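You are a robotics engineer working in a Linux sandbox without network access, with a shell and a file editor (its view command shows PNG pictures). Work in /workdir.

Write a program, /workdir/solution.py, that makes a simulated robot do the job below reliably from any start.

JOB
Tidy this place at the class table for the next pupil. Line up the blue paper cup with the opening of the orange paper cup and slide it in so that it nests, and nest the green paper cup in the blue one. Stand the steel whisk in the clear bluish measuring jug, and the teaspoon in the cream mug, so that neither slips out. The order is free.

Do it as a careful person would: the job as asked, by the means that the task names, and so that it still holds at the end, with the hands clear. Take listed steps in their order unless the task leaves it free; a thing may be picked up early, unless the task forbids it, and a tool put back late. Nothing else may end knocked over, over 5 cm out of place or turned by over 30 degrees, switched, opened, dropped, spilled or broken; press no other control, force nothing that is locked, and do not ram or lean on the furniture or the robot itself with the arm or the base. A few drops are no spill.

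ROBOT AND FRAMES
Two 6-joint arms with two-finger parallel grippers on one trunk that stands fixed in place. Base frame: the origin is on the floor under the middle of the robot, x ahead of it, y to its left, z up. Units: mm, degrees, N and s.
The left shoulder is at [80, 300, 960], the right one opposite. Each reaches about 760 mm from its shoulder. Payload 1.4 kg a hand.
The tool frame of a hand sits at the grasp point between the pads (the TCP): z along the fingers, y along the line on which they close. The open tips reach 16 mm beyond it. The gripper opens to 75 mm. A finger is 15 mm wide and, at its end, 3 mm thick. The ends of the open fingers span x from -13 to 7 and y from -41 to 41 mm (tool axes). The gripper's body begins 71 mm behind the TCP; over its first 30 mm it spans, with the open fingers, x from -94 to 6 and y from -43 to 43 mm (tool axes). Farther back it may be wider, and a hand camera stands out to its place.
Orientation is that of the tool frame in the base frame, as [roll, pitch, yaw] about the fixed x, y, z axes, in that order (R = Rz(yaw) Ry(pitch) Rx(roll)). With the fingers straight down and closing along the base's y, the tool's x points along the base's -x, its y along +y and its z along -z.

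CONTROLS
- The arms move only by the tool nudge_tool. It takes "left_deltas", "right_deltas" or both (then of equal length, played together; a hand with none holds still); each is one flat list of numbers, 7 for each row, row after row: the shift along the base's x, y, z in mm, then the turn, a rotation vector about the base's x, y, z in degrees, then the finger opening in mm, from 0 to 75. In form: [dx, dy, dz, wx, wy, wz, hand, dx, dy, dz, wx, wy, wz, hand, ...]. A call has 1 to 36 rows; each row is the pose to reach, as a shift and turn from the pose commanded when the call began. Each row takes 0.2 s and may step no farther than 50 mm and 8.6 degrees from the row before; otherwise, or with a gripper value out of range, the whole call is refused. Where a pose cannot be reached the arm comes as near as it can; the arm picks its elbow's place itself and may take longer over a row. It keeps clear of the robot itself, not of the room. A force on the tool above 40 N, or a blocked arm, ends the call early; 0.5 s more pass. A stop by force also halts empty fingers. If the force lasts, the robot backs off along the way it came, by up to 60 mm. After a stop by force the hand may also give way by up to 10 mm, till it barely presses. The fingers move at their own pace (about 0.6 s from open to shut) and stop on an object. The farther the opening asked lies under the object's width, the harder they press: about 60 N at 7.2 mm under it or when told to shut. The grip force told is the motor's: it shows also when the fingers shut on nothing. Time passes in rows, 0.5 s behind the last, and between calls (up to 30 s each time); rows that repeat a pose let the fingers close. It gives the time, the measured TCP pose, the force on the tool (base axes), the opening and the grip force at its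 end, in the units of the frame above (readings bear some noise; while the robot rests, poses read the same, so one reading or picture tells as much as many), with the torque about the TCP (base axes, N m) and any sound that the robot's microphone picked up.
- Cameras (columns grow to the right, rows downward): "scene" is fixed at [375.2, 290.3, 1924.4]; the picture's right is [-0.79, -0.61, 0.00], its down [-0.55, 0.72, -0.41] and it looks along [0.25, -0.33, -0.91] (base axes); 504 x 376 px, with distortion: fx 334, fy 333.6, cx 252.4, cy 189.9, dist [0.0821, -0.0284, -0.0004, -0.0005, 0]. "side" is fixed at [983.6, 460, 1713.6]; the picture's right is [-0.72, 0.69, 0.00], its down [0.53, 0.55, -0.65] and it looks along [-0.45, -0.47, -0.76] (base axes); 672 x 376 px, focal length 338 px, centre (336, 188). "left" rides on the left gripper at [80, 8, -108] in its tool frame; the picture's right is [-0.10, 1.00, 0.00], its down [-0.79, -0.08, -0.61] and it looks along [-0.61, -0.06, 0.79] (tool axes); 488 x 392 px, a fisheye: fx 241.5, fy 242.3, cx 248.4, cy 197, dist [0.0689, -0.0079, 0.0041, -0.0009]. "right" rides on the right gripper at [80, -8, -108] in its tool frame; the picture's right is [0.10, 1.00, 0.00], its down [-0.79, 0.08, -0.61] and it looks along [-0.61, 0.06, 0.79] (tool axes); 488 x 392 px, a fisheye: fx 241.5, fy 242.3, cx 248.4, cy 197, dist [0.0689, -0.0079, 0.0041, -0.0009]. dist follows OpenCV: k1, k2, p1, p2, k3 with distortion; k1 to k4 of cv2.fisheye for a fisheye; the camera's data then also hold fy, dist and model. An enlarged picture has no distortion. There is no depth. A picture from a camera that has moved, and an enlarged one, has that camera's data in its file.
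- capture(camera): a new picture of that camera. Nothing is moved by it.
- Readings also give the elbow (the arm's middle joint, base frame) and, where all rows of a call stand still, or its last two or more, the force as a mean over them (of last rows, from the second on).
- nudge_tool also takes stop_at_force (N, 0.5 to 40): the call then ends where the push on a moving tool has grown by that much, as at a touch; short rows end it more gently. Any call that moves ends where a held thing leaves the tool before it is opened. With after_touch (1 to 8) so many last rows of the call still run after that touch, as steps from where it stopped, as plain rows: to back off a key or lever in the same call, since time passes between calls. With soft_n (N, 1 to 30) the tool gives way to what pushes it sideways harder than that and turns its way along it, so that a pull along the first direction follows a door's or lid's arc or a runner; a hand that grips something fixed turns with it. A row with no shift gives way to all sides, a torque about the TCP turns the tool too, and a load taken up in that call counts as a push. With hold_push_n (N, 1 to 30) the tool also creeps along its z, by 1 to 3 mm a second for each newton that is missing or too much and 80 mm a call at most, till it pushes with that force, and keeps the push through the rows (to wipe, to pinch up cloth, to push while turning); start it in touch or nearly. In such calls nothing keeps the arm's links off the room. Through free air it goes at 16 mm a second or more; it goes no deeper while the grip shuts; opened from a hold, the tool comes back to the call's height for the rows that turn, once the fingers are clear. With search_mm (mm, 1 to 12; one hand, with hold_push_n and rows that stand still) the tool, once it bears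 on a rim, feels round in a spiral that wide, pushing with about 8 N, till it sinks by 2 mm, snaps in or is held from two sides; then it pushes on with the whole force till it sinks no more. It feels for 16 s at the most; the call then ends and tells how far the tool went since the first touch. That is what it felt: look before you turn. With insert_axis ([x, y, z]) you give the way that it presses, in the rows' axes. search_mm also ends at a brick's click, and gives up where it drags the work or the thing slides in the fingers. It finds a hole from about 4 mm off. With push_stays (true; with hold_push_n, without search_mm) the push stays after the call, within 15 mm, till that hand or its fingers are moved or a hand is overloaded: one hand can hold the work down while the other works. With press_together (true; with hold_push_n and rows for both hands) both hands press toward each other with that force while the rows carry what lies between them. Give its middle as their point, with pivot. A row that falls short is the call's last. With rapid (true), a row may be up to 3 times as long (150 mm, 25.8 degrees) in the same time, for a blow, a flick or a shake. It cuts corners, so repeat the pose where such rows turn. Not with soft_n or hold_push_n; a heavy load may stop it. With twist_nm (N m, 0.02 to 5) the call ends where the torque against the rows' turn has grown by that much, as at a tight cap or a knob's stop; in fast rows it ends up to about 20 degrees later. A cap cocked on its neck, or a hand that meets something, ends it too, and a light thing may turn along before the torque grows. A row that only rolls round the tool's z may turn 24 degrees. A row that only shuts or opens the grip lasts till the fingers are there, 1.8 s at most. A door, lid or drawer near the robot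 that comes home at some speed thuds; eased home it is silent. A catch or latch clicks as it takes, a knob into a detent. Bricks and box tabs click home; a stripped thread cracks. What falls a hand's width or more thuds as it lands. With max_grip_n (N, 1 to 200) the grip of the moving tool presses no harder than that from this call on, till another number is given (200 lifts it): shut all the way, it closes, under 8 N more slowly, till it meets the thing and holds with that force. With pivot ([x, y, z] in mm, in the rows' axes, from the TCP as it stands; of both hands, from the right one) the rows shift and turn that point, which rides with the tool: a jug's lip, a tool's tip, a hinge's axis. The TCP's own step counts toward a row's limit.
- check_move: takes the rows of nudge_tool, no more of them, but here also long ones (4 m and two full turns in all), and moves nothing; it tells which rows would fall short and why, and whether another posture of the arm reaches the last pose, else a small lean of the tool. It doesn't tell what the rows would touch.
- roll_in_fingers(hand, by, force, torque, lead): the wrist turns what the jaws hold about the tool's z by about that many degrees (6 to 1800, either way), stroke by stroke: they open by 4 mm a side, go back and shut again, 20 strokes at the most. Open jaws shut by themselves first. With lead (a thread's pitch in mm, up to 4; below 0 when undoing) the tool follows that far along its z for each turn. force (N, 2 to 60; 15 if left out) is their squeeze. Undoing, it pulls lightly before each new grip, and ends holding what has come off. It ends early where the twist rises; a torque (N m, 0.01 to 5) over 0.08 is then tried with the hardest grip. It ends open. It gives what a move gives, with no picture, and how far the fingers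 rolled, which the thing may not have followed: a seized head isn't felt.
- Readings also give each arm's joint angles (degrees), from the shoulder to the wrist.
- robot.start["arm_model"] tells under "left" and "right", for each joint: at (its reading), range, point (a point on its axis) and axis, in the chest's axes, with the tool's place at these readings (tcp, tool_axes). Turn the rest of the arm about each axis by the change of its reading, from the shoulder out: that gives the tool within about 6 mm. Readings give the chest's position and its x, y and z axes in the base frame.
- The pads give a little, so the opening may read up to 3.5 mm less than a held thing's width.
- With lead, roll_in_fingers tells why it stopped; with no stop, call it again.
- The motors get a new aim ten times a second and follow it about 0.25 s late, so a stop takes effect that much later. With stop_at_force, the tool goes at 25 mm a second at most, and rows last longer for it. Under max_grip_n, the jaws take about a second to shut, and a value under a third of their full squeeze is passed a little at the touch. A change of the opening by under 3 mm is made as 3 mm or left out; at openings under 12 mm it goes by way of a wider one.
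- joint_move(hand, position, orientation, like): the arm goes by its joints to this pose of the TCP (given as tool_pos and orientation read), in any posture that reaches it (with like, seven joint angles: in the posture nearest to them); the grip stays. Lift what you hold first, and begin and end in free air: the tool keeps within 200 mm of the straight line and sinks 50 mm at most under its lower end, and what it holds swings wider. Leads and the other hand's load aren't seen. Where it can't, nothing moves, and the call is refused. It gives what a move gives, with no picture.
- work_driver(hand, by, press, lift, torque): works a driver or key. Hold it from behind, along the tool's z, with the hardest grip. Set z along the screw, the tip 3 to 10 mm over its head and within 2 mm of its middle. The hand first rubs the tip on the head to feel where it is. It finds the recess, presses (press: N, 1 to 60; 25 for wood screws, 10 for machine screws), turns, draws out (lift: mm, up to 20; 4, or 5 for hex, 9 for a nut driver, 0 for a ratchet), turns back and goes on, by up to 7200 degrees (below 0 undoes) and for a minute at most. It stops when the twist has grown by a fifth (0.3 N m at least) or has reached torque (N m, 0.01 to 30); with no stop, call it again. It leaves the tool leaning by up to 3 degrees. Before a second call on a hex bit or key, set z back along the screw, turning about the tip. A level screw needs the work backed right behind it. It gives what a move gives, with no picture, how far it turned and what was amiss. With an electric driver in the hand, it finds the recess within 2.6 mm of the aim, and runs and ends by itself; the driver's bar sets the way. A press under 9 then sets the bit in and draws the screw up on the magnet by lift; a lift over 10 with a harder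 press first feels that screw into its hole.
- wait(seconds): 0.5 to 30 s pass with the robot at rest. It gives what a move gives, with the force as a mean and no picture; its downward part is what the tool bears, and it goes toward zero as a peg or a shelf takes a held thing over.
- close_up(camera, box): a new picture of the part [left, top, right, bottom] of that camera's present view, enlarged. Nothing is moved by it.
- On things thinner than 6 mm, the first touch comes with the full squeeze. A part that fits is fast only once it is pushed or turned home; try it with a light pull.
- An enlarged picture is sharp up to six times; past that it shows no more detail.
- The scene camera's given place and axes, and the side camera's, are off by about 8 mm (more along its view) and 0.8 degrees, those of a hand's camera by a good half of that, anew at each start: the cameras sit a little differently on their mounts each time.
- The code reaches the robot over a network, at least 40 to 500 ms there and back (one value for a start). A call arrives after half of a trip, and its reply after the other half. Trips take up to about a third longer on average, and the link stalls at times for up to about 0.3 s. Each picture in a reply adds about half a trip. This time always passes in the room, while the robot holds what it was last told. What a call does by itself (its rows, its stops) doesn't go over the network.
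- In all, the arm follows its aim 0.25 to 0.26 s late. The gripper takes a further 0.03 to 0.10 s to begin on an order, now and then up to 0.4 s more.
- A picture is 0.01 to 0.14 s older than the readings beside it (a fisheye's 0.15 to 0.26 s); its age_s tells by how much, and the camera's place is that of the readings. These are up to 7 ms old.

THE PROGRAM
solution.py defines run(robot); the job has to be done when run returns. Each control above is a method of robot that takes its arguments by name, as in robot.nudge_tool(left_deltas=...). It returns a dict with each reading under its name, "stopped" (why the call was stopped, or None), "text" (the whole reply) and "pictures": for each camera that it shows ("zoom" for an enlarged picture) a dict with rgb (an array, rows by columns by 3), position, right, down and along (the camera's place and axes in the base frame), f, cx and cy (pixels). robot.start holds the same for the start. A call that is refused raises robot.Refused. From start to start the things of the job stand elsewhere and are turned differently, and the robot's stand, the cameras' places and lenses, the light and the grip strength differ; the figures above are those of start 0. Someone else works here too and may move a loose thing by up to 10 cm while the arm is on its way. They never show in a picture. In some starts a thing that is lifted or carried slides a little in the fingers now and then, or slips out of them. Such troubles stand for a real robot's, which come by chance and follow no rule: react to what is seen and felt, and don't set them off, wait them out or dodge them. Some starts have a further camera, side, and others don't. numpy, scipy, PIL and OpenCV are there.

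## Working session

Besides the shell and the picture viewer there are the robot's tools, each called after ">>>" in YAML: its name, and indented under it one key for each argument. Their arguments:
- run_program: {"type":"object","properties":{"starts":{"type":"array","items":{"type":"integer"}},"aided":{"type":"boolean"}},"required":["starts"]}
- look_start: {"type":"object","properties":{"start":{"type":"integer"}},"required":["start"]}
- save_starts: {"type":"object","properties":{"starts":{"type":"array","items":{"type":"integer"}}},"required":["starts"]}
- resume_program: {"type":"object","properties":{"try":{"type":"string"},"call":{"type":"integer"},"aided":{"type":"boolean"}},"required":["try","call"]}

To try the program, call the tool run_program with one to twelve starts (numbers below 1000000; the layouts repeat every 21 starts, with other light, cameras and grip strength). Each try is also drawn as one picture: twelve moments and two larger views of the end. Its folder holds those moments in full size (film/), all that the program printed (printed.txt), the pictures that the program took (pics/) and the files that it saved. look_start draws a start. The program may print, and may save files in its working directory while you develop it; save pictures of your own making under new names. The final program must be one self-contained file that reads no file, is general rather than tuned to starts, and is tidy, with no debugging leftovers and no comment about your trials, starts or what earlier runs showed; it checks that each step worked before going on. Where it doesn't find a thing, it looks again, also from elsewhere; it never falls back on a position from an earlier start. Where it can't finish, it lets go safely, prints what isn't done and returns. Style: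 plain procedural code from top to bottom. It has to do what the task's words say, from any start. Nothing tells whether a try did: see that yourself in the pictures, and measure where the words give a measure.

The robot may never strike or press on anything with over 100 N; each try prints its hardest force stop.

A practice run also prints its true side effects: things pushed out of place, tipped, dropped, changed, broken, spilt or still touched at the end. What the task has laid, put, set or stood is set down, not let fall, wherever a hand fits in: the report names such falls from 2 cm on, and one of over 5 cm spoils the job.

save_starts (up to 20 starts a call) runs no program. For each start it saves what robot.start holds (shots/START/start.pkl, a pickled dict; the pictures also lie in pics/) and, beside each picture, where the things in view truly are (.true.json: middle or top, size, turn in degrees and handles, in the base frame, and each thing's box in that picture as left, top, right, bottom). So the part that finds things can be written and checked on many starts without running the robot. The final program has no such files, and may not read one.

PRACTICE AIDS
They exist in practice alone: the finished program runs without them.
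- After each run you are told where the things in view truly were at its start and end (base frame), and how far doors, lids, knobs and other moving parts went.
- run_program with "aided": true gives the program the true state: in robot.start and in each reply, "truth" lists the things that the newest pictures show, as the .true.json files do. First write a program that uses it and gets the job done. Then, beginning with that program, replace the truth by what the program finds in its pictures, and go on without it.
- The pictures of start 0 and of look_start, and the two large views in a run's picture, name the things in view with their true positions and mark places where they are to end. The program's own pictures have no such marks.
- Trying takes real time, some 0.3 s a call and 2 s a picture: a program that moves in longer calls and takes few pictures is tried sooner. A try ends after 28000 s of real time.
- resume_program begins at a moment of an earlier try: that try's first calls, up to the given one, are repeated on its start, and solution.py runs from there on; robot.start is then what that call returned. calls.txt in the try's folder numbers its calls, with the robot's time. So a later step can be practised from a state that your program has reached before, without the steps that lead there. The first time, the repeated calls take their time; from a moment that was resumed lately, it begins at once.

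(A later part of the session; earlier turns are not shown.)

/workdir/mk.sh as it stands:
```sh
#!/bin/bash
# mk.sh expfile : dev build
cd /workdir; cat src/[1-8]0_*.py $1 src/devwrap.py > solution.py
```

>>> run_program:
  starts: [104,116,118,119]
  aided: false

```text
start 104: the program ran to its end; ended at 571 s after 345 calls; force stops 4, the hardest at 40 N; side effects: none; picture: runs/030_start104/film.png
truly, at the start (base frame, mm): paper cup middle [376.0, 226.0, 900.0], turned -106.0 degrees; paper cup middle [597.0, 99.0, 902.0], turned 103.0 degrees; paper cup middle [554.0, 251.0, 902.0], turned -153.0 degrees; whisk middle [464.0, -207.0, 877.0], turned 64.0 degrees; measuring jug middle [683.0, -157.0, 924.0], turned 88.0 degrees; teaspoon middle [458.0, 44.0, 858.0], turned 171.0 degrees; mug middle [741.0, 15.0, 899.0], turned 54.0 degrees; baking mat middle [655.0, -155.0, 851.0], its own corners [[405.0, 185.0, 851.0], [405.0, -495.0, 851.0], [905.0, -495.0, 851.0], [905.0, 185.0, 851.0]], 100% lying open; baking mat middle [650.0, 553.0, 851.0], its own corners [[400.0, 898.0, 851.0], [400.0, 208.0, 851.0], [900.0, 208.0, 851.0], [900.0, 898.0, 851.0]], 100% lying open; lidded tub middle [660.0, 540.0, 884.0], turned -164.0 degrees; lidded tub lid middle [660.0, 540.0, 916.0], turned -164.0 degrees
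truly, at the end (base frame, mm): paper cup middle [601.0, 98.0, 934.0], turned -138.0 degrees; paper cup middle [602.0, 98.0, 900.0], turned 108.0 degrees; paper cup middle [601.0, 98.0, 968.0], turned -179.0 degrees; whisk middle [654.0, -148.0, 979.0], turned -45.0 degrees; measuring jug middle [683.0, -156.0, 924.0], turned 88.0 degrees; teaspoon middle [761.0, 1.0, 927.0], turned -163.0 degrees; mug middle [741.0, 15.0, 899.0], turned 54.0 degrees
Done: the cups are nested, the teaspoon stands in the mug and the whisk in the jug.

start 116: the program ran to its end; ended at 527 s after 307 calls; force stops 0; side effects: none; picture: runs/030_start116/film.png
truly, at the start (base frame, mm): paper cup middle [549.0, 199.0, 902.0], turned -180.0 degrees; paper cup middle [652.0, 100.0, 902.0], turned 175.0 degrees; paper cup middle [700.0, 250.0, 902.0], turned 180.0 degrees; whisk middle [550.0, -170.0, 877.0], turned -89.0 degrees; measuring jug middle [705.0, -201.0, 924.0], turned -179.0 degrees; teaspoon middle [551.0, 19.0, 858.0], turned -180.0 degrees; mug middle [702.0, -30.0, 899.0], turned 180.0 degrees; baking mat middle [705.0, -155.0, 851.0], its own corners [[455.0, 185.0, 851.0], [455.0, -495.0, 851.0], [955.0, -495.0, 851.0], [955.0, 185.0, 851.0]], 100% lying open; sealed glove box middle [520.0, -330.0, 512.0], turned -85.0 degrees; lidded tub middle [710.0, 540.0, 884.0], turned -164.0 degrees; lidded tub lid middle [710.0, 540.0, 916.0], turned -164.0 degrees; baking mat middle [700.0, 553.0, 851.0], its own corners [[450.0, 898.0, 851.0], [450.0, 208.0, 851.0], [950.0, 208.0, 851.0], [950.0, 898.0, 851.0]], 100% lying open
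truly, at the end (base frame, mm): paper cup middle [654.0, 112.0, 936.0], turned 173.0 degrees; paper cup middle [654.0, 112.0, 902.0], turned 175.0 degrees; paper cup middle [655.0, 112.0, 970.0], turned 169.0 degrees; whisk middle [710.0, -238.0, 976.0], turned 80.0 degrees; measuring jug middle [706.0, -200.0, 924.0], turned -179.0 degrees; teaspoon middle [738.0, -16.0, 923.0], turned -141.0 degrees; mug middle [702.0, -30.0, 899.0], turned 180.0 degrees
Done: the cups are nested, the teaspoon stands in the mug and the whisk in the jug.

start 118: the program ran to its end; ended at 390 s after 276 calls; force stops 0; side effects: none; picture: runs/030_start118/film.png
truly, at the start (base frame, mm): paper cup middle [549.0, 99.0, 902.0], turned -180.0 degrees; paper cup middle [652.0, 0.0, 902.0], turned 175.0 degrees; paper cup middle [700.0, 150.0, 902.0], turned 180.0 degrees; whisk middle [550.0, -270.0, 877.0], turned -89.0 degrees; measuring jug middle [705.0, -301.0, 924.0], turned -179.0 degrees; teaspoon middle [551.0, -81.0, 858.0], turned -180.0 degrees; mug middle [702.0, -130.0, 899.0], turned 180.0 degrees; baking mat middle [705.0, -255.0, 851.0], its own corners [[455.0, 85.0, 851.0], [455.0, -595.0, 851.0], [955.0, -595.0, 851.0], [955.0, 85.0, 851.0]], 100% lying open; baking mat middle [700.0, 453.0, 851.0], its own corners [[450.0, 798.0, 851.0], [450.0, 108.0, 851.0], [950.0, 108.0, 851.0], [950.0, 798.0, 851.0]], 100% lying open; lidded tub middle [710.0, 440.0, 884.0], turned -164.0 degrees; lidded tub lid middle [710.0, 440.0, 916.0], turned -164.0 degrees; sealed glove box middle [520.0, -430.0, 512.0], turned -85.0 degrees
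truly, at the end (base frame, mm): paper cup middle [655.0, -2.0, 935.0], turned -178.0 degrees; paper cup middle [656.0, -2.0, 901.0], turned 178.0 degrees; paper cup middle [656.0, -2.0, 968.0], turned -179.0 degrees; whisk middle [713.0, -338.0, 977.0], turned 88.0 degrees; measuring jug middle [706.0, -300.0, 924.0], turned -179.0 degrees; teaspoon middle [692.0, -128.0, 926.0], turned -10.0 degrees; mug middle [702.0, -130.0, 899.0], turned 180.0 degrees
Done: the cups are nested, the teaspoon stands in the mug and the whisk in the jug.

start 119: the program ran to its end; ended at 623 s after 332 calls; force stops 0; side effects: none; picture: runs/030_start119/film.png
truly, at the start (base frame, mm): paper cup middle [499.0, 99.0, 902.0], turned -180.0 degrees; paper cup middle [602.0, 0.0, 902.0], turned 175.0 degrees; paper cup middle [650.0, 150.0, 902.0], turned 180.0 degrees; whisk middle [500.0, -270.0, 877.0], turned -89.0 degrees; measuring jug middle [655.0, -301.0, 924.0], turned -179.0 degrees; teaspoon middle [501.0, -81.0, 858.0], turned -180.0 degrees; mug middle [652.0, -130.0, 899.0], turned 180.0 degrees; baking mat middle [655.0, -255.0, 851.0], its own corners [[405.0, 85.0, 851.0], [405.0, -595.0, 851.0], [905.0, -595.0, 851.0], [905.0, 85.0, 851.0]], 100% lying open; baking mat middle [650.0, 453.0, 851.0], its own corners [[400.0, 798.0, 851.0], [400.0, 108.0, 851.0], [900.0, 108.0, 851.0], [900.0, 798.0, 851.0]], 100% lying open; lidded tub middle [660.0, 440.0, 884.0], turned -164.0 degrees; lidded tub lid middle [660.0, 440.0, 916.0], turned -164.0 degrees
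truly, at the end (base frame, mm): paper cup middle [598.0, 0.0, 934.0], turned 146.0 degrees; paper cup middle [598.0, 0.0, 900.0], turned 174.0 degrees; paper cup middle [598.0, 0.0, 971.0], turned 168.0 degrees; whisk middle [661.0, -266.0, 980.0], turned -85.0 degrees; measuring jug middle [655.0, -301.0, 924.0], turned -179.0 degrees; teaspoon middle [688.0, -132.0, 920.0], turned -177.0 degrees; mug middle [652.0, -130.0, 899.0], turned 180.0 degrees
Done: the cups are nested, the teaspoon stands in the mug and the whisk in the jug.
```

View /workdir/runs/030_start104/film.png

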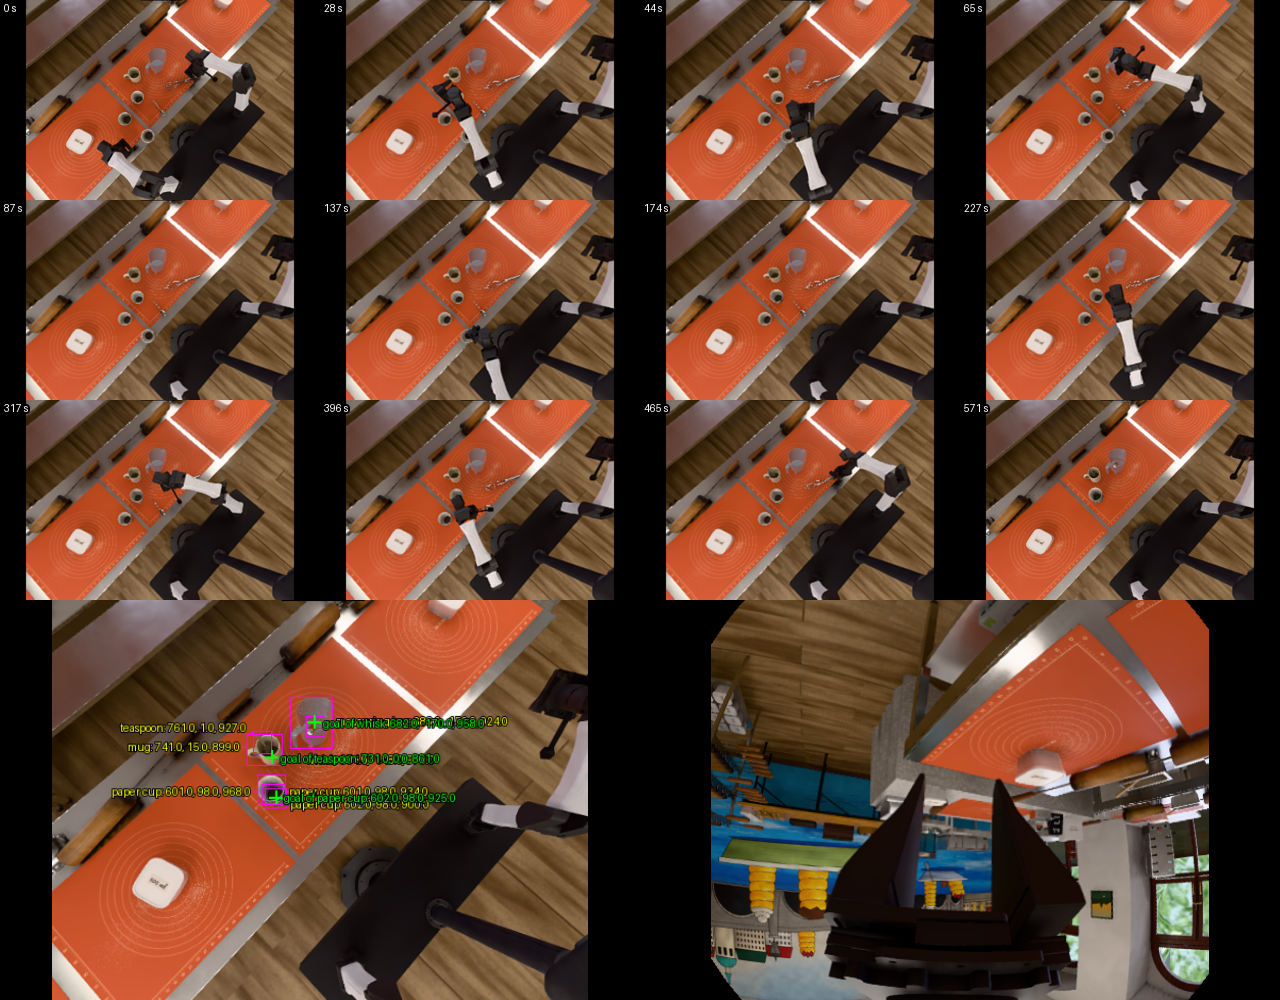

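```bash
cd /workdir; ls runs/030_start104; grep -n -i -E "stop|force" runs/030_start104/calls.txt | cut -c1-220 | head -20; cat short.py; cat lg.sh
```

```text
calls.txt
film
film.png
pics
printed.txt
solution.py
import pickle,glob,os,sys
for d in sorted(glob.glob('runs/0*')):
    if int(d[5:8])<int(sys.argv[1]) or not os.path.exists(d+'/calls.pkl'): continue
    try: C=pickle.load(open(d+'/calls.pkl','rb'))
    except Exception: continue
    out=[]
    for i,(n,kw,r) in enumerate(C):
        if n=='joint_move': out.append((i,'JM'))
        if r.get('stopped'): out.append((i,r['stopped'][:50]))
        for l in r['text'].split('\n') if 'text' in r else []:
            if 'reach' in l or 'short' in l: out.append((i,l[l.find('(')+1:][:110]))
    if out: print(d[5:],len(C),len(out),out[:3])
#!/bin/bash
# lg.sh RUN [pattern-to-drop]: compact log
grep -v '^    ~.*located' runs/$1/log.txt | sed -E 's/\[[-0-9. ]*\] \[[-0-9. ]*\] T/T/; s/\[[-0-9. ]*\] \[[-0-9. ]*\] *$//; s/ +/ /g; s/\[ /[/g; s/ \]/]/g; s/clutter .*//' | cut -c1-150
```

```bash
cd /workdir; head -5 runs/030_start104/calls.txt | cut -c1-300; awk '{print $1,$2,$3,$4,$5}' runs/030_start104/calls.txt | sed -n '70,200p' | cut -c1-60 | paste - - - | column -t | head -60; ls runs/030_start104/pics | wc -l
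```

```text
1 3.7 s nudge_tool
2 7.6 s nudge_tool
3 7.9 s close_up
4 8.3 s close_up
5 8.6 s close_up
332bash: column: command not found
```

```bash
cd /workdir; sed -n '60,345p' runs/030_start104/calls.txt | sed 's/nudge_tool/N/; s/close_up/Z/; s/capture/C/; s/wait/W/; s/ s / /' | tr '\n' '|' | fold -w 220; echo; ls runs/030_start104/pics | grep png | sed -n '20,166p' | tr '\n' ' ' | sed 's/.png//g' | fold -w 220
```

```text
60 91.7 Z|61 121.2 N|62 122.4 W|63 122.7 C|64 123.0 Z|65 125.4 N|66 126.8 N|67 128.0 W|68 128.4 C|69 128.7 Z|70 130.7 N|71 131.8 N|72 133.0 N|73 136.6 N|74 138.3 N|75 139.6 W|76 139.8 C|77 140.2 Z|78 142.4 N|79 145.4 N|8
0 146.6 W|81 146.9 C|82 147.3 Z|83 149.5 N|84 150.8 N|85 152.1 W|86 152.3 C|87 152.7 Z|88 155.0 N|89 156.4 N|90 157.8 N|91 160.6 N|92 161.8 W|93 162.1 C|94 162.5 Z|95 164.4 N|96 166.0 N|97 167.8 N|98 169.0 W|99 169.3 C|1
00 169.7 Z|101 174.3 N|102 175.4 N|103 175.7 Z|104 176.1 Z|105 176.5 Z|106 176.8 Z|107 177.2 Z|108 177.6 Z|109 177.9 Z|110 178.3 Z|111 178.7 Z|112 179.0 Z|113 203.8 N|114 204.9 N|115 206.2 W|116 206.4 C|117 206.8 Z|118 2
09.1 N|119 210.5 N|120 211.7 N|121 213.0 W|122 213.2 C|123 213.6 Z|124 215.7 N|125 218.2 N|126 220.5 N|127 221.7 W|128 222.0 C|129 222.4 Z|130 224.4 N|131 227.3 N|132 230.9 N|133 232.2 N|134 233.9 N|135 237.0 N|136 239.2
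 N|137 243.7 N|138 246.8 N|139 247.1 Z|140 247.5 Z|141 247.8 Z|142 248.2 Z|143 248.5 Z|144 248.8 Z|145 249.2 Z|146 249.6 Z|147 249.9 Z|148 250.2 Z|149 255.3 N|150 260.9 N|151 265.3 N|152 268.8 N|153 270.4 N|154 272.1 N|1
55 273.7 N|156 275.9 N|157 277.8 N|158 282.2 N|159 283.2 joint_move|160 283.4 Z|161 283.9 Z|162 284.2 Z|163 284.6 Z|164 284.9 Z|165 285.3 Z|166 285.6 Z|167 286.0 Z|168 286.4 Z|169 286.7 Z|170 317.1 N|171 318.9 N|172 320.
2 W|173 320.4 C|174 320.8 Z|175 323.1 N|176 324.5 N|177 325.8 W|178 326.0 C|179 326.4 Z|180 328.6 N|181 330.6 N|182 332.6 N|183 333.9 W|184 334.1 C|185 334.5 Z|186 338.2 N|187 339.6 N|188 341.6 N|189 343.2 N|190 344.8 N|
191 346.9 N|192 351.4 N|193 353.1 N|194 353.4 Z|195 353.7 Z|196 354.1 Z|197 354.4 Z|198 354.8 Z|199 355.1 Z|200 355.5 Z|201 355.9 Z|202 356.2 Z|203 356.6 Z|204 375.9 N|205 377.1 W|206 377.4 C|207 377.7 Z|208 380.1 N|209 
381.3 W|210 381.6 C|211 382.0 Z|212 383.9 N|213 386.1 N|214 388.5 N|215 389.8 W|216 390.1 C|217 390.4 Z|218 393.9 N|219 396.2 N|220 400.4 N|221 402.9 N|222 404.2 W|223 404.4 C|224 404.8 Z|225 408.4 N|226 409.8 N|227 411.
0 W|228 411.3 C|229 411.6 Z|230 415.3 N|231 417.2 N|232 418.8 N|233 420.3 N|234 423.4 N|235 424.7 W|236 425.0 C|237 425.3 Z|238 428.4 N|239 429.9 N|240 432.3 N|241 434.0 N|242 438.6 N|243 440.5 N|244 440.8 Z|245 441.1 Z|
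246 441.5 Z|247 441.9 Z|248 442.2 Z|249 442.6 Z|250 443.0 Z|251 443.3 Z|252 443.7 Z|253 444.1 Z|254 450.9 N|255 452.2 W|256 452.4 C|257 452.8 Z|258 455.4 N|259 456.6 W|260 456.9 C|261 457.2 Z|262 459.4 N|263 461.5 N|264 
463.7 N|265 464.9 W|266 465.2 C|267 465.6 Z|268 470.1 N|269 475.0 N|270 477.7 N|271 479.7 N|272 480.9 W|273 481.1 C|274 481.6 Z|275 485.0 N|276 486.2 N|277 487.3 N|278 488.4 N|279 492.8 N|280 494.0 N|281 495.2 W|282 495.
4 C|283 495.8 Z|284 499.6 N|285 501.2 N|286 503.5 N|287 507.9 N|288 508.8 N|289 509.1 Z|290 509.5 Z|291 509.9 Z|292 510.2 Z|293 510.6 Z|294 511.0 Z|295 511.3 Z|296 511.7 Z|297 512.1 Z|298 512.4 Z|299 518.2 N|300 519.5 W|
301 519.8 C|302 520.2 Z|303 522.4 N|304 523.6 N|305 524.8 N|306 526.1 W|307 526.3 C|308 526.7 Z|309 528.7 N|310 532.3 N|311 534.5 N|312 535.7 W|313 536.0 C|314 536.3 Z|315 539.2 N|316 541.6 N|317 542.9 N|318 544.1 W|319 
544.4 C|320 544.8 Z|321 546.4 N|322 547.7 N|323 548.9 N|324 551.6 N|325 552.9 W|326 553.2 C|327 553.6 Z|328 555.5 N|329 557.1 N|330 558.9 N|331 560.1 W|332 560.4 C|333 560.8 Z|334 562.8 N|335 567.2 N|336 567.7 Z|337 568.
1 Z|338 568.5 Z|339 568.8 Z|340 569.2 Z|341 569.6 Z|342 570.0 Z|343 570.4 Z|344 570.8 Z|345 571.1 Z|
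037_left 043_right 047_right 051_right 055_right 059_right 063_right 066_zoom 067_zoom 068_zoom 069_zoom 070_zoom 071_zoom 072_zoom 073_zoom 074_zoom 075_zoom 079_left 080_zoom 085_left 086_zoom 094_left 095_zoom 100_lef
t 101_zoom 105_left 106_zoom 113_left 114_zoom 120_left 121_zoom 125_zoom 126_zoom 127_zoom 128_zoom 129_zoom 130_zoom 131_zoom 132_zoom 133_zoom 134_zoom 139_left 140_zoom 145_left 146_zoom 152_left 153_zoom 165_zoom 16
6_zoom 167_zoom 168_zoom 169_zoom 170_zoom 171_zoom 172_zoom 173_zoom 174_zoom 188_zoom 189_zoom 190_zoom 191_zoom 192_zoom 193_zoom 194_zoom 195_zoom 196_zoom 197_zoom 202_right 203_zoom 207_right 208_zoom 214_right 215
_zoom 225_zoom 226_zoom 227_zoom 228_zoom 229_zoom 230_zoom 231_zoom 232_zoom 233_zoom 234_zoom 238_left 239_zoom 242_left 243_zoom 248_left 249_zoom 256_left 257_zoom 261_left 262_zoom 270_left 271_zoom 279_zoom 280_zoo
m 281_zoom 282_zoom 283_zoom 284_zoom 285_zoom 286_zoom 287_zoom 288_zoom 291_right 292_zoom 295_right 296_zoom 302_right 303_zoom 309_right 310_zoom 319_right 320_zoom 326_zoom 327_zoom 328_zoom 329_zoom 330_zoom 331_zo
om 332_zoom 333_zoom 334_zoom 335_zoom 339_left 340_zoom 345_left 346_zoom 351_left 352_zoom 357_left 358_zoom 365_left 366_zoom 371_left 372_zoom 375_zoom 376_zoom 377_zoom 378_zoom 379_zoom 380_zoom 381_zoom 382_zoom 3
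83_zoom 384_zoom 
```

```bash
cd /workdir; cat mont.py; ls runs/030_start104/film; cat src/devwrap.py
```

```text
import cv2,sys,numpy as np
def mont(files,out,cols,scale=1.0,labels=None):
    ims=[cv2.imread(f) if isinstance(f,str) else f for f in files]
    ims=[cv2.resize(i,None,fx=scale,fy=scale,interpolation=cv2.INTER_CUBIC if scale>1 else cv2.INTER_AREA) for i in ims]
    h=max(i.shape[0] for i in ims);w=max(i.shape[1] for i in ims)
    rows=(len(ims)+cols-1)//cols
    M=np.zeros((rows*h,cols*w,3),np.uint8)
    for k,i in enumerate(ims):
        i=i.copy()
        if labels: cv2.putText(i,str(labels[k]),(4,16),0,0.55,(0,255,255),2)
        M[k//cols*h:k//cols*h+i.shape[0],k%cols*w:k%cols*w+i.shape[1]]=i
    cv2.imwrite(out,M)
if __name__=='__main__':
    out=sys.argv[1];cols=int(sys.argv[2]);scale=float(sys.argv[3])
    mont(sys.argv[4:],out,cols,scale,[f.split('/')[-1][:-4] for f in sys.argv[4:]])
00_0s.png
01_28s.png
02_44s.png
03_65s.png
04_87s.png
05_137s.png
06_174s.png
07_227s.png
08_317s.png
09_396s.png
10_465s.png
11_571s.png


# ---- development wrapper
import pickle as _pk, time as _time, traceback as _tb
np.set_printoptions(suppress=True, linewidth=200, precision=1)
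CALLS = []; V = {}
def _wrap(robot):
    w = SimpleNamespace(start=robot.start, Refused=robot.Refused)
    CALLS.append(('start', {}, robot.start))
    def make(name):
        def f(**kw):
            r = getattr(robot, name)(**kw); CALLS.append((name, kw, r)); return r
        return f
    for name in ('nudge_tool', 'capture', 'close_up', 'wait', 'check_move', 'joint_move'):
        setattr(w, name, make(name))
    return w
def keep(s, name='state.pkl'):
    r = s.robot; s.robot = None; _pk.dump(s, open(name, 'wb')); s.robot = r
    log('kept', name, 'after call', len(CALLS) - 1)
def restore(robot, name):
    s = _pk.load(open(name, 'rb')); s.robot = robot
    s.reading = robot.wait(seconds=0.5)
    for h, arm in s.arms.items():
        arm.__dict__.setdefault('drift', np.zeros(3)); arm.__dict__.setdefault('astray', False)
        if not hasattr(arm, 'command'):
            C = _pk.load(open(name.rsplit('/', 1)[0] + '/calls.pkl', 'rb')); cmd = read_pose(C[0][2], h)
            for n, kw, r in C:
                d = kw.get(h + '_deltas')
                if d: cmd = (cmd[0] + d[-7:-4], turn(d[-4:-1]) @ cmd[1])
            arm.command = cmd
    if not hasattr(s, 'glimpses'):
        s.glimpses = [(v.arm, v.picture) for v in s.views]; s.clutter = []
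        s.things = {name: make_thing(name.split()[-1], np.zeros(3), np.eye(3)) for name in NAMES}; map_table(s)
    s.glimpses = [true_camera(*g) if isinstance(g, tuple) else g for g in s.glimpses]
    for t in s.things.values(): t.__dict__.setdefault('bound_for', None); t.__dict__.setdefault('misses', 0); t.__dict__.setdefault('empty', None); t.profile = PROFILES[t.kind]; t.length = t.profile[-1, 0]
    return s
_run = run
def run(robot):
    try:
        _run(_wrap(robot))
    except Exception:
        _tb.print_exc()
    finally:
        _pk.dump(CALLS, open('calls.pkl', 'wb'))
SHOWN = [0]
def draw(cam, things, colour=(0, 255, 0)):
    im = np.ascontiguousarray(cam['rgb'][..., ::-1]).copy()
    for th in things:
        for pts, c in ((outline(th, cam['position'])[0], (255, 0, 255)), (visible_outline(th, cam)[0], colour)):
            for u, v in project(cam, pts):
                if 0 <= u < im.shape[1] - 2 and 0 <= v < im.shape[0] - 2: im[int(round(v)), int(round(u))] = c
    return im
def true_of(thing):
    for name, kw, r in CALLS[:-9:-1]:
        c = [t for t in r.get('truth') or [] if t['name'].split()[-1] == thing.kind]
        mid = middle_of(thing) - heading(thing.handle) * -{'mug': 19, 'jug': 15}.get(thing.kind, 0)
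        if c:
            t = min(c, key=lambda t: np.linalg.norm(t['centre'] - mid))
            return f"T{np.round(np.array(t['centre']) - mid).astype(int)} z{t['centre'][2]:.0f} t{t['tilt']}/{angle_between(thing.axes[:, 2], UP):.0f}"
    return ''
LOG = open('log.txt', 'w')
def log(*a): print(*a, file=LOG, flush=True)
def show(s, tag, thing, cameras, before):
    mid = thing.length / 2
    if len(cameras) <= 2:
        SHOWN[0] += 1
        ims = [draw(c, [thing]) for c in cameras]; h = max(i.shape[0] for i in ims)
        cv2.imwrite(f'look{SHOWN[0]:02d}_{tag}.jpg', np.hstack([np.pad(i, ((0, h - i.shape[0]), (0, 0), (0, 0))) for i in ims]), [1, 93])
    log(f' [{SHOWN[0]}]' if len(cameras) <= 2 else '    ~', f'c{len(CALLS) - 1}', tag, thing.kind, 'mv', along(thing, mid) - before[0] - before[1][:, 2] * mid, f'{angle_between(thing.axes[:, 2], before[1][:, 2]):.1f}d L{likeness(thing, cameras):.2f}',
          *([supports(thing, [c]) for c in cameras] if len(cameras) <= 2 else []), true_of(thing), *(['D', cameras[0]['arm'].drift] if 'arm' in cameras[0] else []))
def survey_report(s, above):
    log(f'SURVEY c{len(CALLS) - 1}', 'unseen', [n for n, t in s.things.items() if not t.seen], 'clutter', [(p.position[:2], round(p.profile[0, 1])) for p in s.clutter])
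def status(s, arm, q, stopped):
    (p, r), (p1, r1) = pose_at(arm, q), pose_now(s, arm); h = arm.hand
    log(f'   c{len(CALLS) - 1} t{s.reading["time_s"]:.0f} err', p1 - p, f'{np.linalg.norm(turn_of(r @ r1.T)):.1f}', 'F', np.array(s.reading[h + '_ft_force']), 'w', s.reading[h + '_grip_width'], s.reading[h + '_gripper_force'], stopped or '')
```

```bash
cd /workdir; P=runs/030_start104/pics; python mont.py v/a.png 3 0.9 $P/139_left.png $P/145_left.png $P/152_left.png $P/153_zoom.png $P/202_right.png $P/214_right.png; ./mk.sh src/90_run.py
```

```text
(no output)
```

View /workdir/v/a.png

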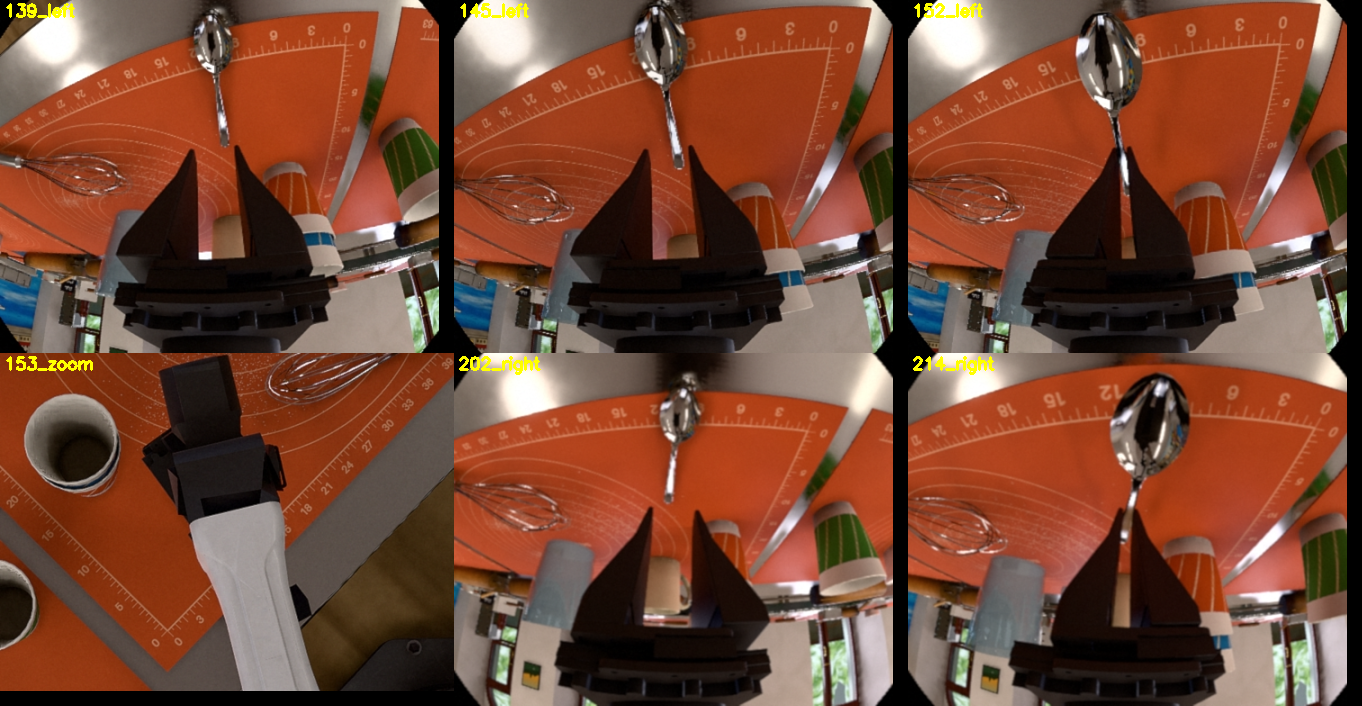

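>>> run_program:
  starts: [104]
  aided: true

```text
start 104: the program ran to its end; ended at 797 s after 491 calls; force stops 0; side effects: none; picture: runs/031_start104/film.png
truly, at the start (base frame, mm): paper cup middle [376.0, 226.0, 900.0], turned -106.0 degrees; paper cup middle [597.0, 99.0, 902.0], turned 103.0 degrees; paper cup middle [554.0, 251.0, 902.0], turned -153.0 degrees; whisk middle [464.0, -207.0, 877.0], turned 64.0 degrees; measuring jug middle [683.0, -157.0, 924.0], turned 88.0 degrees; teaspoon middle [458.0, 44.0, 858.0], turned 171.0 degrees; mug middle [741.0, 15.0, 899.0], turned 54.0 degrees; baking mat middle [655.0, -155.0, 851.0], its own corners [[405.0, 185.0, 851.0], [405.0, -495.0, 851.0], [905.0, -495.0, 851.0], [905.0, 185.0, 851.0]], 100% lying open; baking mat middle [650.0, 553.0, 851.0], its own corners [[400.0, 898.0, 851.0], [400.0, 208.0, 851.0], [900.0, 208.0, 851.0], [900.0, 898.0, 851.0]], 100% lying open; lidded tub middle [660.0, 540.0, 884.0], turned -164.0 degrees; lidded tub lid middle [660.0, 540.0, 916.0], turned -164.0 degrees
truly, at the end (base frame, mm): paper cup middle [593.0, 77.0, 938.0], turned -116.0 degrees; paper cup middle [593.0, 77.0, 900.0], turned 119.0 degrees; paper cup middle [593.0, 77.0, 972.0], turned -161.0 degrees; whisk middle [678.0, -206.0, 978.0], turned 90.0 degrees; measuring jug middle [684.0, -156.0, 924.0], turned 88.0 degrees; teaspoon middle [753.0, -13.0, 924.0], turned 147.0 degrees; mug middle [741.0, 14.0, 899.0], turned 52.0 degrees
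Done: the cups are nested, the teaspoon stands in the mug and the whisk in the jug.
```

```bash
cd /workdir; ./lg.sh 031_start104 | head -170
```

```text
kept state2.pkl after call 50
SURVEY c60 unseen [] 
PLAN cup 0.0 left None
 [1] c64 located cup mv [0. -0.2 0.] 0.0d L1.40 T[4 1 -1] z900 t0/0 D [0.1 0.1 -0.8]
 c66 t118 err [-1.2 -0.3 0.5] 0.4 F [-1.7 1.9 -3.] w 39.9 0.0 
 [2] c69 located cup mv [0.2 0.1 0.] 0.0d L1.33 T[4 1 -1] z900 t0/0 D [-0.6 -0. -1.3]
 c71 t124 err [-1.5 1.1 -2.3] 0.3 F [-1.2 1. -1.3] w 39.9 0.0 
 c72 t127 err [-0.5 0.7 -0.5] 0.2 F [-1.5 -0.6 0.3] w 5.7 8.7 closed
 [3] c76 held cup mv [-1.9 1. -0.1] 1.9d L1.38 T[4 1 1] z931 t2/2 D [-1.3 -0.8 -1.3]
 [4] c81 held cup mv [-0.1 -0.6 0.2] 0.3d L1.32 T[3 0 1] z1023 t1/1 D [-0.1 -0.7 -0.]
 BACKED OFF
 [5] c86 located cup mv [-0.1 -0.7 0.] 0.0d L0.95 T[4 2 1] z902 t0/0 D [-0.3 -0.6 -0.3]
 way 0.0
 c90 t151 err [-1. -0. -6.9] 0.9 F [4.2 -1.9 0.8] w 5.3 16.7 
 [6] c93 held cup mv [-0.3 2. -0.] 0.7d L1.25 T[5 0 1] z940 t0/2 D [0. 0.9 -0.2]
 [7] c93 located cup mv [1.2 0.8 0.] 0.0d L1.36 T[2 2 0] z901 t0/0 D [-0.6 0.5 0.2]
 lowered [-5.2 1.5 38.5]
 [8] c99 inside cup mv [-0.4 -0.1 3.] 0.1d L1.33 T[4 1 1] z939 t0/0 D [-0.6 0.5 0.2]
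 colour 0.95
ROUND ('blue cup', 'orange cup') 11 c 101
SURVEY c111 unseen [] 
PLAN teaspoon 5.1 left None
 [9] c116 located teaspoon mv [-0.2 0.3 -0.] 0.8d L1.04 T[3 0 0] z858 t4/94 D [0.1 -0.1 -0.2]
 c117 t188 err [-0.3 0.7 0.1] 0.1 F [-0.1 -0.7 2.5] w 25.5 0.1 
 [10] c120 located teaspoon mv [2.3 0.6 -0.] 0.1d L1.16 T[1 0 0] z858 t4/94 D [1.4 -0.7 -0.2]
 c121 t192 err [0.2 -0.1 -1.2] 0.2 F [-0.9 -0.8 1.6] w 25.5 0.1 
 c122 t194 err [0.1 0.4 -4.4] 0.2 F [-1.3 0.5 0.1] w 6.1 47.2 closed
 [11] c126 held teaspoon mv [0. 0.4 -0.8] 1.4d L1.18 T[1 0 0] z891 t5/92 D [1.4 -0.7 -0.2]
 NO WAY
SURVEY c140 unseen [] 
 NO WAY
 c145 t226 err [-0.6 -0.1 -4.] 0.3 F [4.9 -2.6 3.2] w 6.1 32.5 down
ROUND ('teaspoon', 'mug') 11 c 150
SURVEY c160 unseen [] 
PLAN teaspoon 5.1 left None
 [12] c165 located teaspoon mv [2. -0.2 -0.] 0.7d L1.14 T[1 2 0] z858 t6/94 D [1.4 -0.2 0.1]
 c166 t264 err [-0.6 -0. -2.8] 0.2 F [-3.1 1.4 1.1] w 26.2 0.1 
 [13] c169 located teaspoon mv [-2.3 1.6 -0.] 0.0d L1.16 T[4 0 0] z858 t6/94 D [-0. -0.4 -0.4]
 c171 t269 err [-2.2 0. -1.7] 0.3 F [2.8 -1.8 -1.9] w 26.2 0.2 
 c172 t271 err [-1.2 -0.5 1.7] 0.2 F [-0.4 0.1 -0.2] w 5.3 29.9 closed
 [14] c176 held teaspoon mv [0.8 -0.8 -0.3] 0.5d L1.08 T[3 -1 0] z883 t2/94 D [0. -0.4 -0.4]
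 [15] c183 held teaspoon mv [0.4 0.8 0.2] 2.3d L1.04 T[-2 2 -1] z1015 t71/23 D [-0.4 0.4 -0.3]
 [16] c183 located mug mv [1.8 0.4 0.] 0.0d L1.13 T[0 0 0] z899 t0/0 D [-1.5 -0.7 -2.6]
 NO WAY
SURVEY c197 unseen [] 
 NO WAY
 c202 t324 err [2.2 -0. 0.2] 0.6 F [3.9 -2. 4.5] w 5.7 31.9 down
ROUND ('teaspoon', 'mug') 10 c 207
SURVEY c217 unseen [] 
PLAN teaspoon 5.4 left None
 [17] c222 located teaspoon mv [1.7 -0.6 -0.] 0.6d L1.17 T[1 2 0] z858 t3/94 D [1.4 -0.4 0.2]
 c224 t366 err [-1.5 0.3 -1.5] 0.5 F [-6.5 4.7 -1.2] w 25.8 0.1 
 [18] c227 located teaspoon mv [-0.6 0.7 -0.] 0.1d L1.15 T[2 1 0] z858 t3/94 D [1.7 -0.6 0.1]
 c228 t370 err [-0.9 0.8 -1.2] 0.4 F [-1.5 0. 1.3] w 25.8 0.0 
 c229 t372 err [-1.4 1.4 -3.8] 0.4 F [-2.5 1. 0.7] w 6.1 33.2 closed
 [19] c233 held teaspoon mv [0.7 0.5 -0.8] 0.6d L1.17 T[2 1 0] z887 t3/94 D [1.6 -0.5 0.2]
 NO WAY
SURVEY c247 unseen [] 
 NO WAY
 c251 t405 err [-0.7 0.1 -2.8] 0.2 F [0.9 -0.9 2.2] w 6.1 33.8 down
ROUND ('teaspoon', 'mug') 9 c 256
SURVEY c266 unseen [] 
PLAN teaspoon 6.1 left None
 [20] c271 located teaspoon mv [-2. 0.4 -0.] 0.6d L1.25 T[5 0 0] z858 t13/94 D [-1.4 0.2 -0.1]
 c274 t447 err [-0.7 0.8 -1.4] 0.4 F [-5.8 4. -2.] w 25.8 0.0 
 [21] c277 located teaspoon mv [0.5 0.6 -0.] 0.0d L1.24 T[4 0 0] z858 t13/94 D [-1.6 0.1 1.]
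 c278 t451 err [-0.8 0.4 -2.7] 0.2 F [-1.3 -0.3 0.8] w 25.8 0.1 
 c279 t453 err [-0.1 0.6 -3.4] 0.3 F [4.5 -3.8 2.5] w 6.1 32.8 closed
 [22] c283 held teaspoon mv [0.7 0.4 -0.1] 1.4d L1.10 T[5 0 -1] z885 t12/94 D [-1.6 0.1 1.]
 NO WAY
SURVEY c297 unseen [] 
 NO WAY
 c301 t488 err [1.1 -0.7 -2.6] 0.5 F [1.2 -0.6 2.1] w 6.1 33.0 down
ROUND ('teaspoon', 'mug') 8 c 306
SURVEY c316 unseen [] 
PLAN teaspoon None ('1.0 left', array([431.6, 48.6, 872.1]))
 [23] c321 located teaspoon mv [-0.7 0.7 -0.] 1.0d L0.99 T[3 1 0] z858 t13/94 D [0.3 -0.2 0.9]
 c324 t546 err [-1.1 0.5 0.] 0.3 F [2. -1.9 -1.1] w 25.8 0.0 
 [24] c327 located teaspoon mv [-3. 0.3 -0.] 1.3d L0.91 T[6 1 0] z858 t13/94 D [-0.7 0. 0.1]
 c328 t550 err [-0.7 0.5 -1.3] 0.2 F [-0.7 0.7 1.] w 25.8 0.0 
 c329 t553 err [-1.1 1.6 -3.4] 0.4 F [-4.9 3.5 -1.] w 5.7 31.3 closed
 [25] c333 held teaspoon mv [0.6 0.1 0.2] 0.8d L0.67 T[6 1 -2] z885 t15/95 D [-0.6 0.1 0.1]
 c336 t565 err [0.9 -0.2 0.5] 0.6 F [0.1 -1.4 4.1] w 1.9 29.9 down
ROUND ('teaspoon', 'mug') 7 c 342
SURVEY c352 unseen [] 
PLAN teaspoon 2.5 right None
 [26] c357 located teaspoon mv [0.6 -0.7 -0.] 0.0d L1.00 T[4 3 0] z858 t13/94 D [0.2 0.4 -0.4]
 c358 t608 err [0.5 1.3 -0.9] 0.2 F [0.6 -0.9 0.2] w 26.2 0.1 
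 [27] c361 located teaspoon mv [-0.1 1.1 -0.] 0.6d L1.05 T[4 2 0] z858 t13/94 D [0.4 0.3 -0.7]
 c362 t612 err [1. 0. 0.3] 0.3 F [0.3 0. 1.5] w 26.2 0.2 
 c363 t615 err [0.6 -0.2 -3.] 0.3 F [1.3 0.4 1.6] w 6.5 32.9 closed
 [28] c367 held teaspoon mv [-1. 0.8 1.5] 3.0d L1.14 T[4 2 -2] z885 t13/97 D [-0. 0.4 -0.8]
 [29] c374 held teaspoon mv [-0.8 1.6 -0.8] 1.3d L1.05 T[5 1 1] z1021 t92/8 D [-1.2 0.8 -0.6]
 [30] c374 located mug mv [0.5 -0. 0.] 0.0d L1.22 T[2 1 0] z899 t0/0 D [-1.3 1. -1.6]
 way 1.4
 c377 t642 err [-0.7 -1.1 -13.] 1.2 F [4.5 2.4 1.4] w 6.5 32.8 
 [31] c380 held teaspoon mv [-0.5 0.2 0.1] 0.6d L0.94 T[6 0 1] z931 t91/9 D [-1.5 1.2 -1.7]
 [32] c380 located mug mv [-0.4 0.3 0.] 0.0d L1.24 T[2 0 0] z899 t0/0 D [-1.6 -1.2 -2.4]
 lowered [-6.6 -1.4 9.3]
ROUND ('teaspoon', 'mug') 6 c 386
 filled mug 1337
SURVEY c396 unseen [] 
PLAN whisk 0.7 right None
 [33] c400 located whisk mv [-0.4 -0.9 0.] 0.2d L1.01 T[3 1 7] z877 t1/94 D [-0.6 0.1 0.3]
 c401 t676 err [-0.7 0.7 -0.4] 0.2 F [0.4 -0.6 1.9] w 44.5 0.0 
 [34] c404 located whisk mv [-0.5 -0.7 0.] 0.7d L1.08 T[4 1 7] z877 t1/94 D [-0.9 -0.3 0.1]
 c405 t680 err [-0.3 -0.3 -0.8] 0.2 F [0.3 -0.9 1.9] w 44.5 0.1 
 c406 t682 err [-0.3 -0.7 -1.4] 0.3 F [-0.7 -0.4 2.5] w 19.8 40.8 closed
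 [35] c410 held whisk mv [0.3 1.6 1.3] 1.5d L1.02 T[3 0 4] z903 t1/95 D [-0.6 0.8 -0.3]
 [36] c417 held whisk mv [3.8 -1. 1.] 2.7d L0.81 T[-4 1 -2] z1128 t93/26 D [0.1 -0.5 0.4]
 [37] c417 located jug mv [0.4 -0. 0.] 0.0d L0.95 T[3 0 0] z924 t0/0 D [0.1 -0.5 0.4]
 way 0.1
 c423 t715 err [-2. -0.1 -5.2] 1.2 F [0.2 -0.3 2.3] w 19.8 40.4 
 [38] c426 held whisk mv [-2.2 -0.8 0.3] 0.9d L0.91 T[-2 1 -2] z984 t91/26 D [-0.9 -1.8 0.6]
 [39] c426 located jug mv [-0.4 0.2 0.] 0.0d L1.08 T[4 1 0] z924 t0/0 D [-1.4 -2.3 -0.3]
 lowered [-11.1 17.8 4.6]
ROUND ('whisk', 'jug') 11 c 430
 filled jug 971
 filled mug 1333
SURVEY c440 unseen [] 
PLAN cup 0.0 left None
 [40] c444 located cup mv [0.3 0.2 0.] 0.0d L1.38 T[4 1 1] z902 t0/0 D [-0.6 -0.7 -1.5]
 c445 t743 err [-0.4 -0.3 -2.4] 0.2 F [-4.5 0.8 -1.2] w 39.9 0.0 
 [41] c448 located cup mv [0.1 0.2 0.] 0.0d L1.30 T[4 1 1] z902 t0/0 D [-0.6 -1.4 -1.9]
 c450 t748 err [-1.1 -0.8 -1.2] 0.2 F [-3.9 1.4 -1.4] w 39.9 0.1 
 c451 t752 err [0.2 -0.8 1.] 0.2 F [-0.9 1.5 -0.8] w 6.1 13.0 closed
 [42] c455 held cup mv [1.7 -0.6 -0.8] 2.1d L1.27 T[4 1 -1] z926 t2/2 D [-0.3 -1.3 -1.8]
 [43] c461 held cup mv [5.9 -3.8 -1.6] 6.8d L1.32 T[4 1 -1] z1048 t7/6 D [0.8 -0.2 0.3]
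 BACKED OFF
 [44] c466 located cup mv [0.5 -0.6 0.] 0.0d L1.27 T[2 2 4] z939 t0/0 D [0.8 -0.2 0.3]
 way 1.1
 c470 t778 err [-2.1 0.6 0.6] 0.1 F [1.4 -0.9 1.6] w 4.2 14.6 
 [45] c473 held cup mv [-0.1 -0.6 -0.2] 0.5d L1.19 T[4 1 0] z980 t0/1 D [0.9 -0.3 0.3]
 [46] c473 located cup mv [1.1 0.2 0.] 0.0d L1.21 T[1 0 4] z939 t0/0 D [-0.6 0.5 -3.1]
 lowered [-4.9 0. 41.8]
 [47] c479 inside cup mv [-5.8 -8.6 0.9] 1.5d L1.24 T[3 -2 4] z974 t0/2 D [-0.6 0.5 -3.1]
 colour 0.53
ROUND ('green cup', 'blue cup') 11 c 481
 filled jug 966
 filled mug 1313
SURVEY c491 unseen [] 
```

```bash
cd /workdir; cat > solution.py <<'E'
def run(robot):
    print(robot.start["text"][:1500])
    print(robot.start.get("stopped"))
    for c in ("scene","left"):
        robot.capture(camera=c)
E
```

```text
(no output)
```

>>> resume_program:
  try: "030_start104"
  call: 133
  aided: true

```text
start 104: the program ran to its end; ended at 233 s after 2 calls; force stops 1, the hardest at 40 N; side effects: teaspoon is still touched; picture: runs/032_start104/film.png
truly, at the start (base frame, mm): paper cup middle [376.0, 226.0, 900.0], turned -106.0 degrees; paper cup middle [597.0, 99.0, 902.0], turned 103.0 degrees; paper cup middle [554.0, 251.0, 902.0], turned -153.0 degrees; whisk middle [464.0, -207.0, 877.0], turned 64.0 degrees; measuring jug middle [683.0, -157.0, 924.0], turned 88.0 degrees; teaspoon middle [458.0, 44.0, 858.0], turned 171.0 degrees; mug middle [741.0, 15.0, 899.0], turned 54.0 degrees; baking mat middle [655.0, -155.0, 851.0], its own corners [[405.0, 185.0, 851.0], [405.0, -495.0, 851.0], [905.0, -495.0, 851.0], [905.0, 185.0, 851.0]], 100% lying open; baking mat middle [650.0, 553.0, 851.0], its own corners [[400.0, 898.0, 851.0], [400.0, 208.0, 851.0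], [900.0, 208.0, 851.0], [900.0, 898.0, 851.0]], 100% lying open; lidded tub middle [660.0, 540.0, 884.0], turned -164.0 degrees; lidded tub lid middle [660.0, 540.0, 916.0], turned -164.0 degrees
truly, at the end (base frame, mm): paper cup middle [601.0, 97.0, 936.0], turned -140.0 degrees; paper cup middle [601.0, 97.0, 902.0], turned 107.0 degrees; paper cup middle [554.0, 251.0, 902.0], turned -153.0 degrees; whisk middle [464.0, -207.0, 877.0], turned 64.0 degrees; measuring jug middle [683.0, -157.0, 924.0], turned 88.0 degrees; teaspoon middle [759.0, -2.0, 1015.0], turned -176.0 degrees; mug middle [741.0, 15.0, 899.0], turned 54.0 degrees; baking mat middle [655.0, -155.0, 851.0], its own corners [[405.0, 185.0, 851.0], [405.0, -495.0, 851.0], [905.0, -495.0, 851.0], [905.0, 185.0, 851.0]], 100% lying open
time_s: 232.2
left_tool_pos: [752.1, -2.6, 1065.5]
left_orientation: [-55.2, 81.4, -65.7]
left_ft_force: [9.0, -4.7, 0.0]
left_wrist_torque: [0.0, 0.08, 0.0]
left_grip_width: 6.1
left_gripper_force: 32.3
left_joint angles: [26.9, 69.2, 0.0, 26.7, -11.0, 106.7, 5.6]
left_elbow: [298.2, 179.1, 1054.0]
right_tool_pos: [192.3, -550.8, 1147.6]
right_orientation: [-179.8, 39.0, 117.7]
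right_ft_force: [-0.4, 0.9, 1.2]
right_wrist_torque: [0.04, 0.01, 0.0]
right_grip_width: 74.9
right_gripper_force: 0.1
right_joint angles: [-62.0, -13.2, 0.0, 81.9, 72.3, 90.4, 0.2]
right_elbow: [41.1, -263.9, 1217.0]
left joints allow a turn about the tool's z of: [20.0, -110.0]
chest position: [-0.0, 0.1, 960.0]
chest axes: [[1.0, 0.0, 0.0001], [0.0, 1.0, 0.0], [-0.0001, 0.0, 1.0]]
stops so far: 1, the hardest at 40 N
stopped in row 3 (left hand): the force on the tool passed its limit at 40 N (the readings are from after the stop); the commanded pose is now the measured one
stopped in row 3 (left hand): the force on the tool passed its limit at 40 N (the readings are from after the stop); the commanded pose is now the measured one
```

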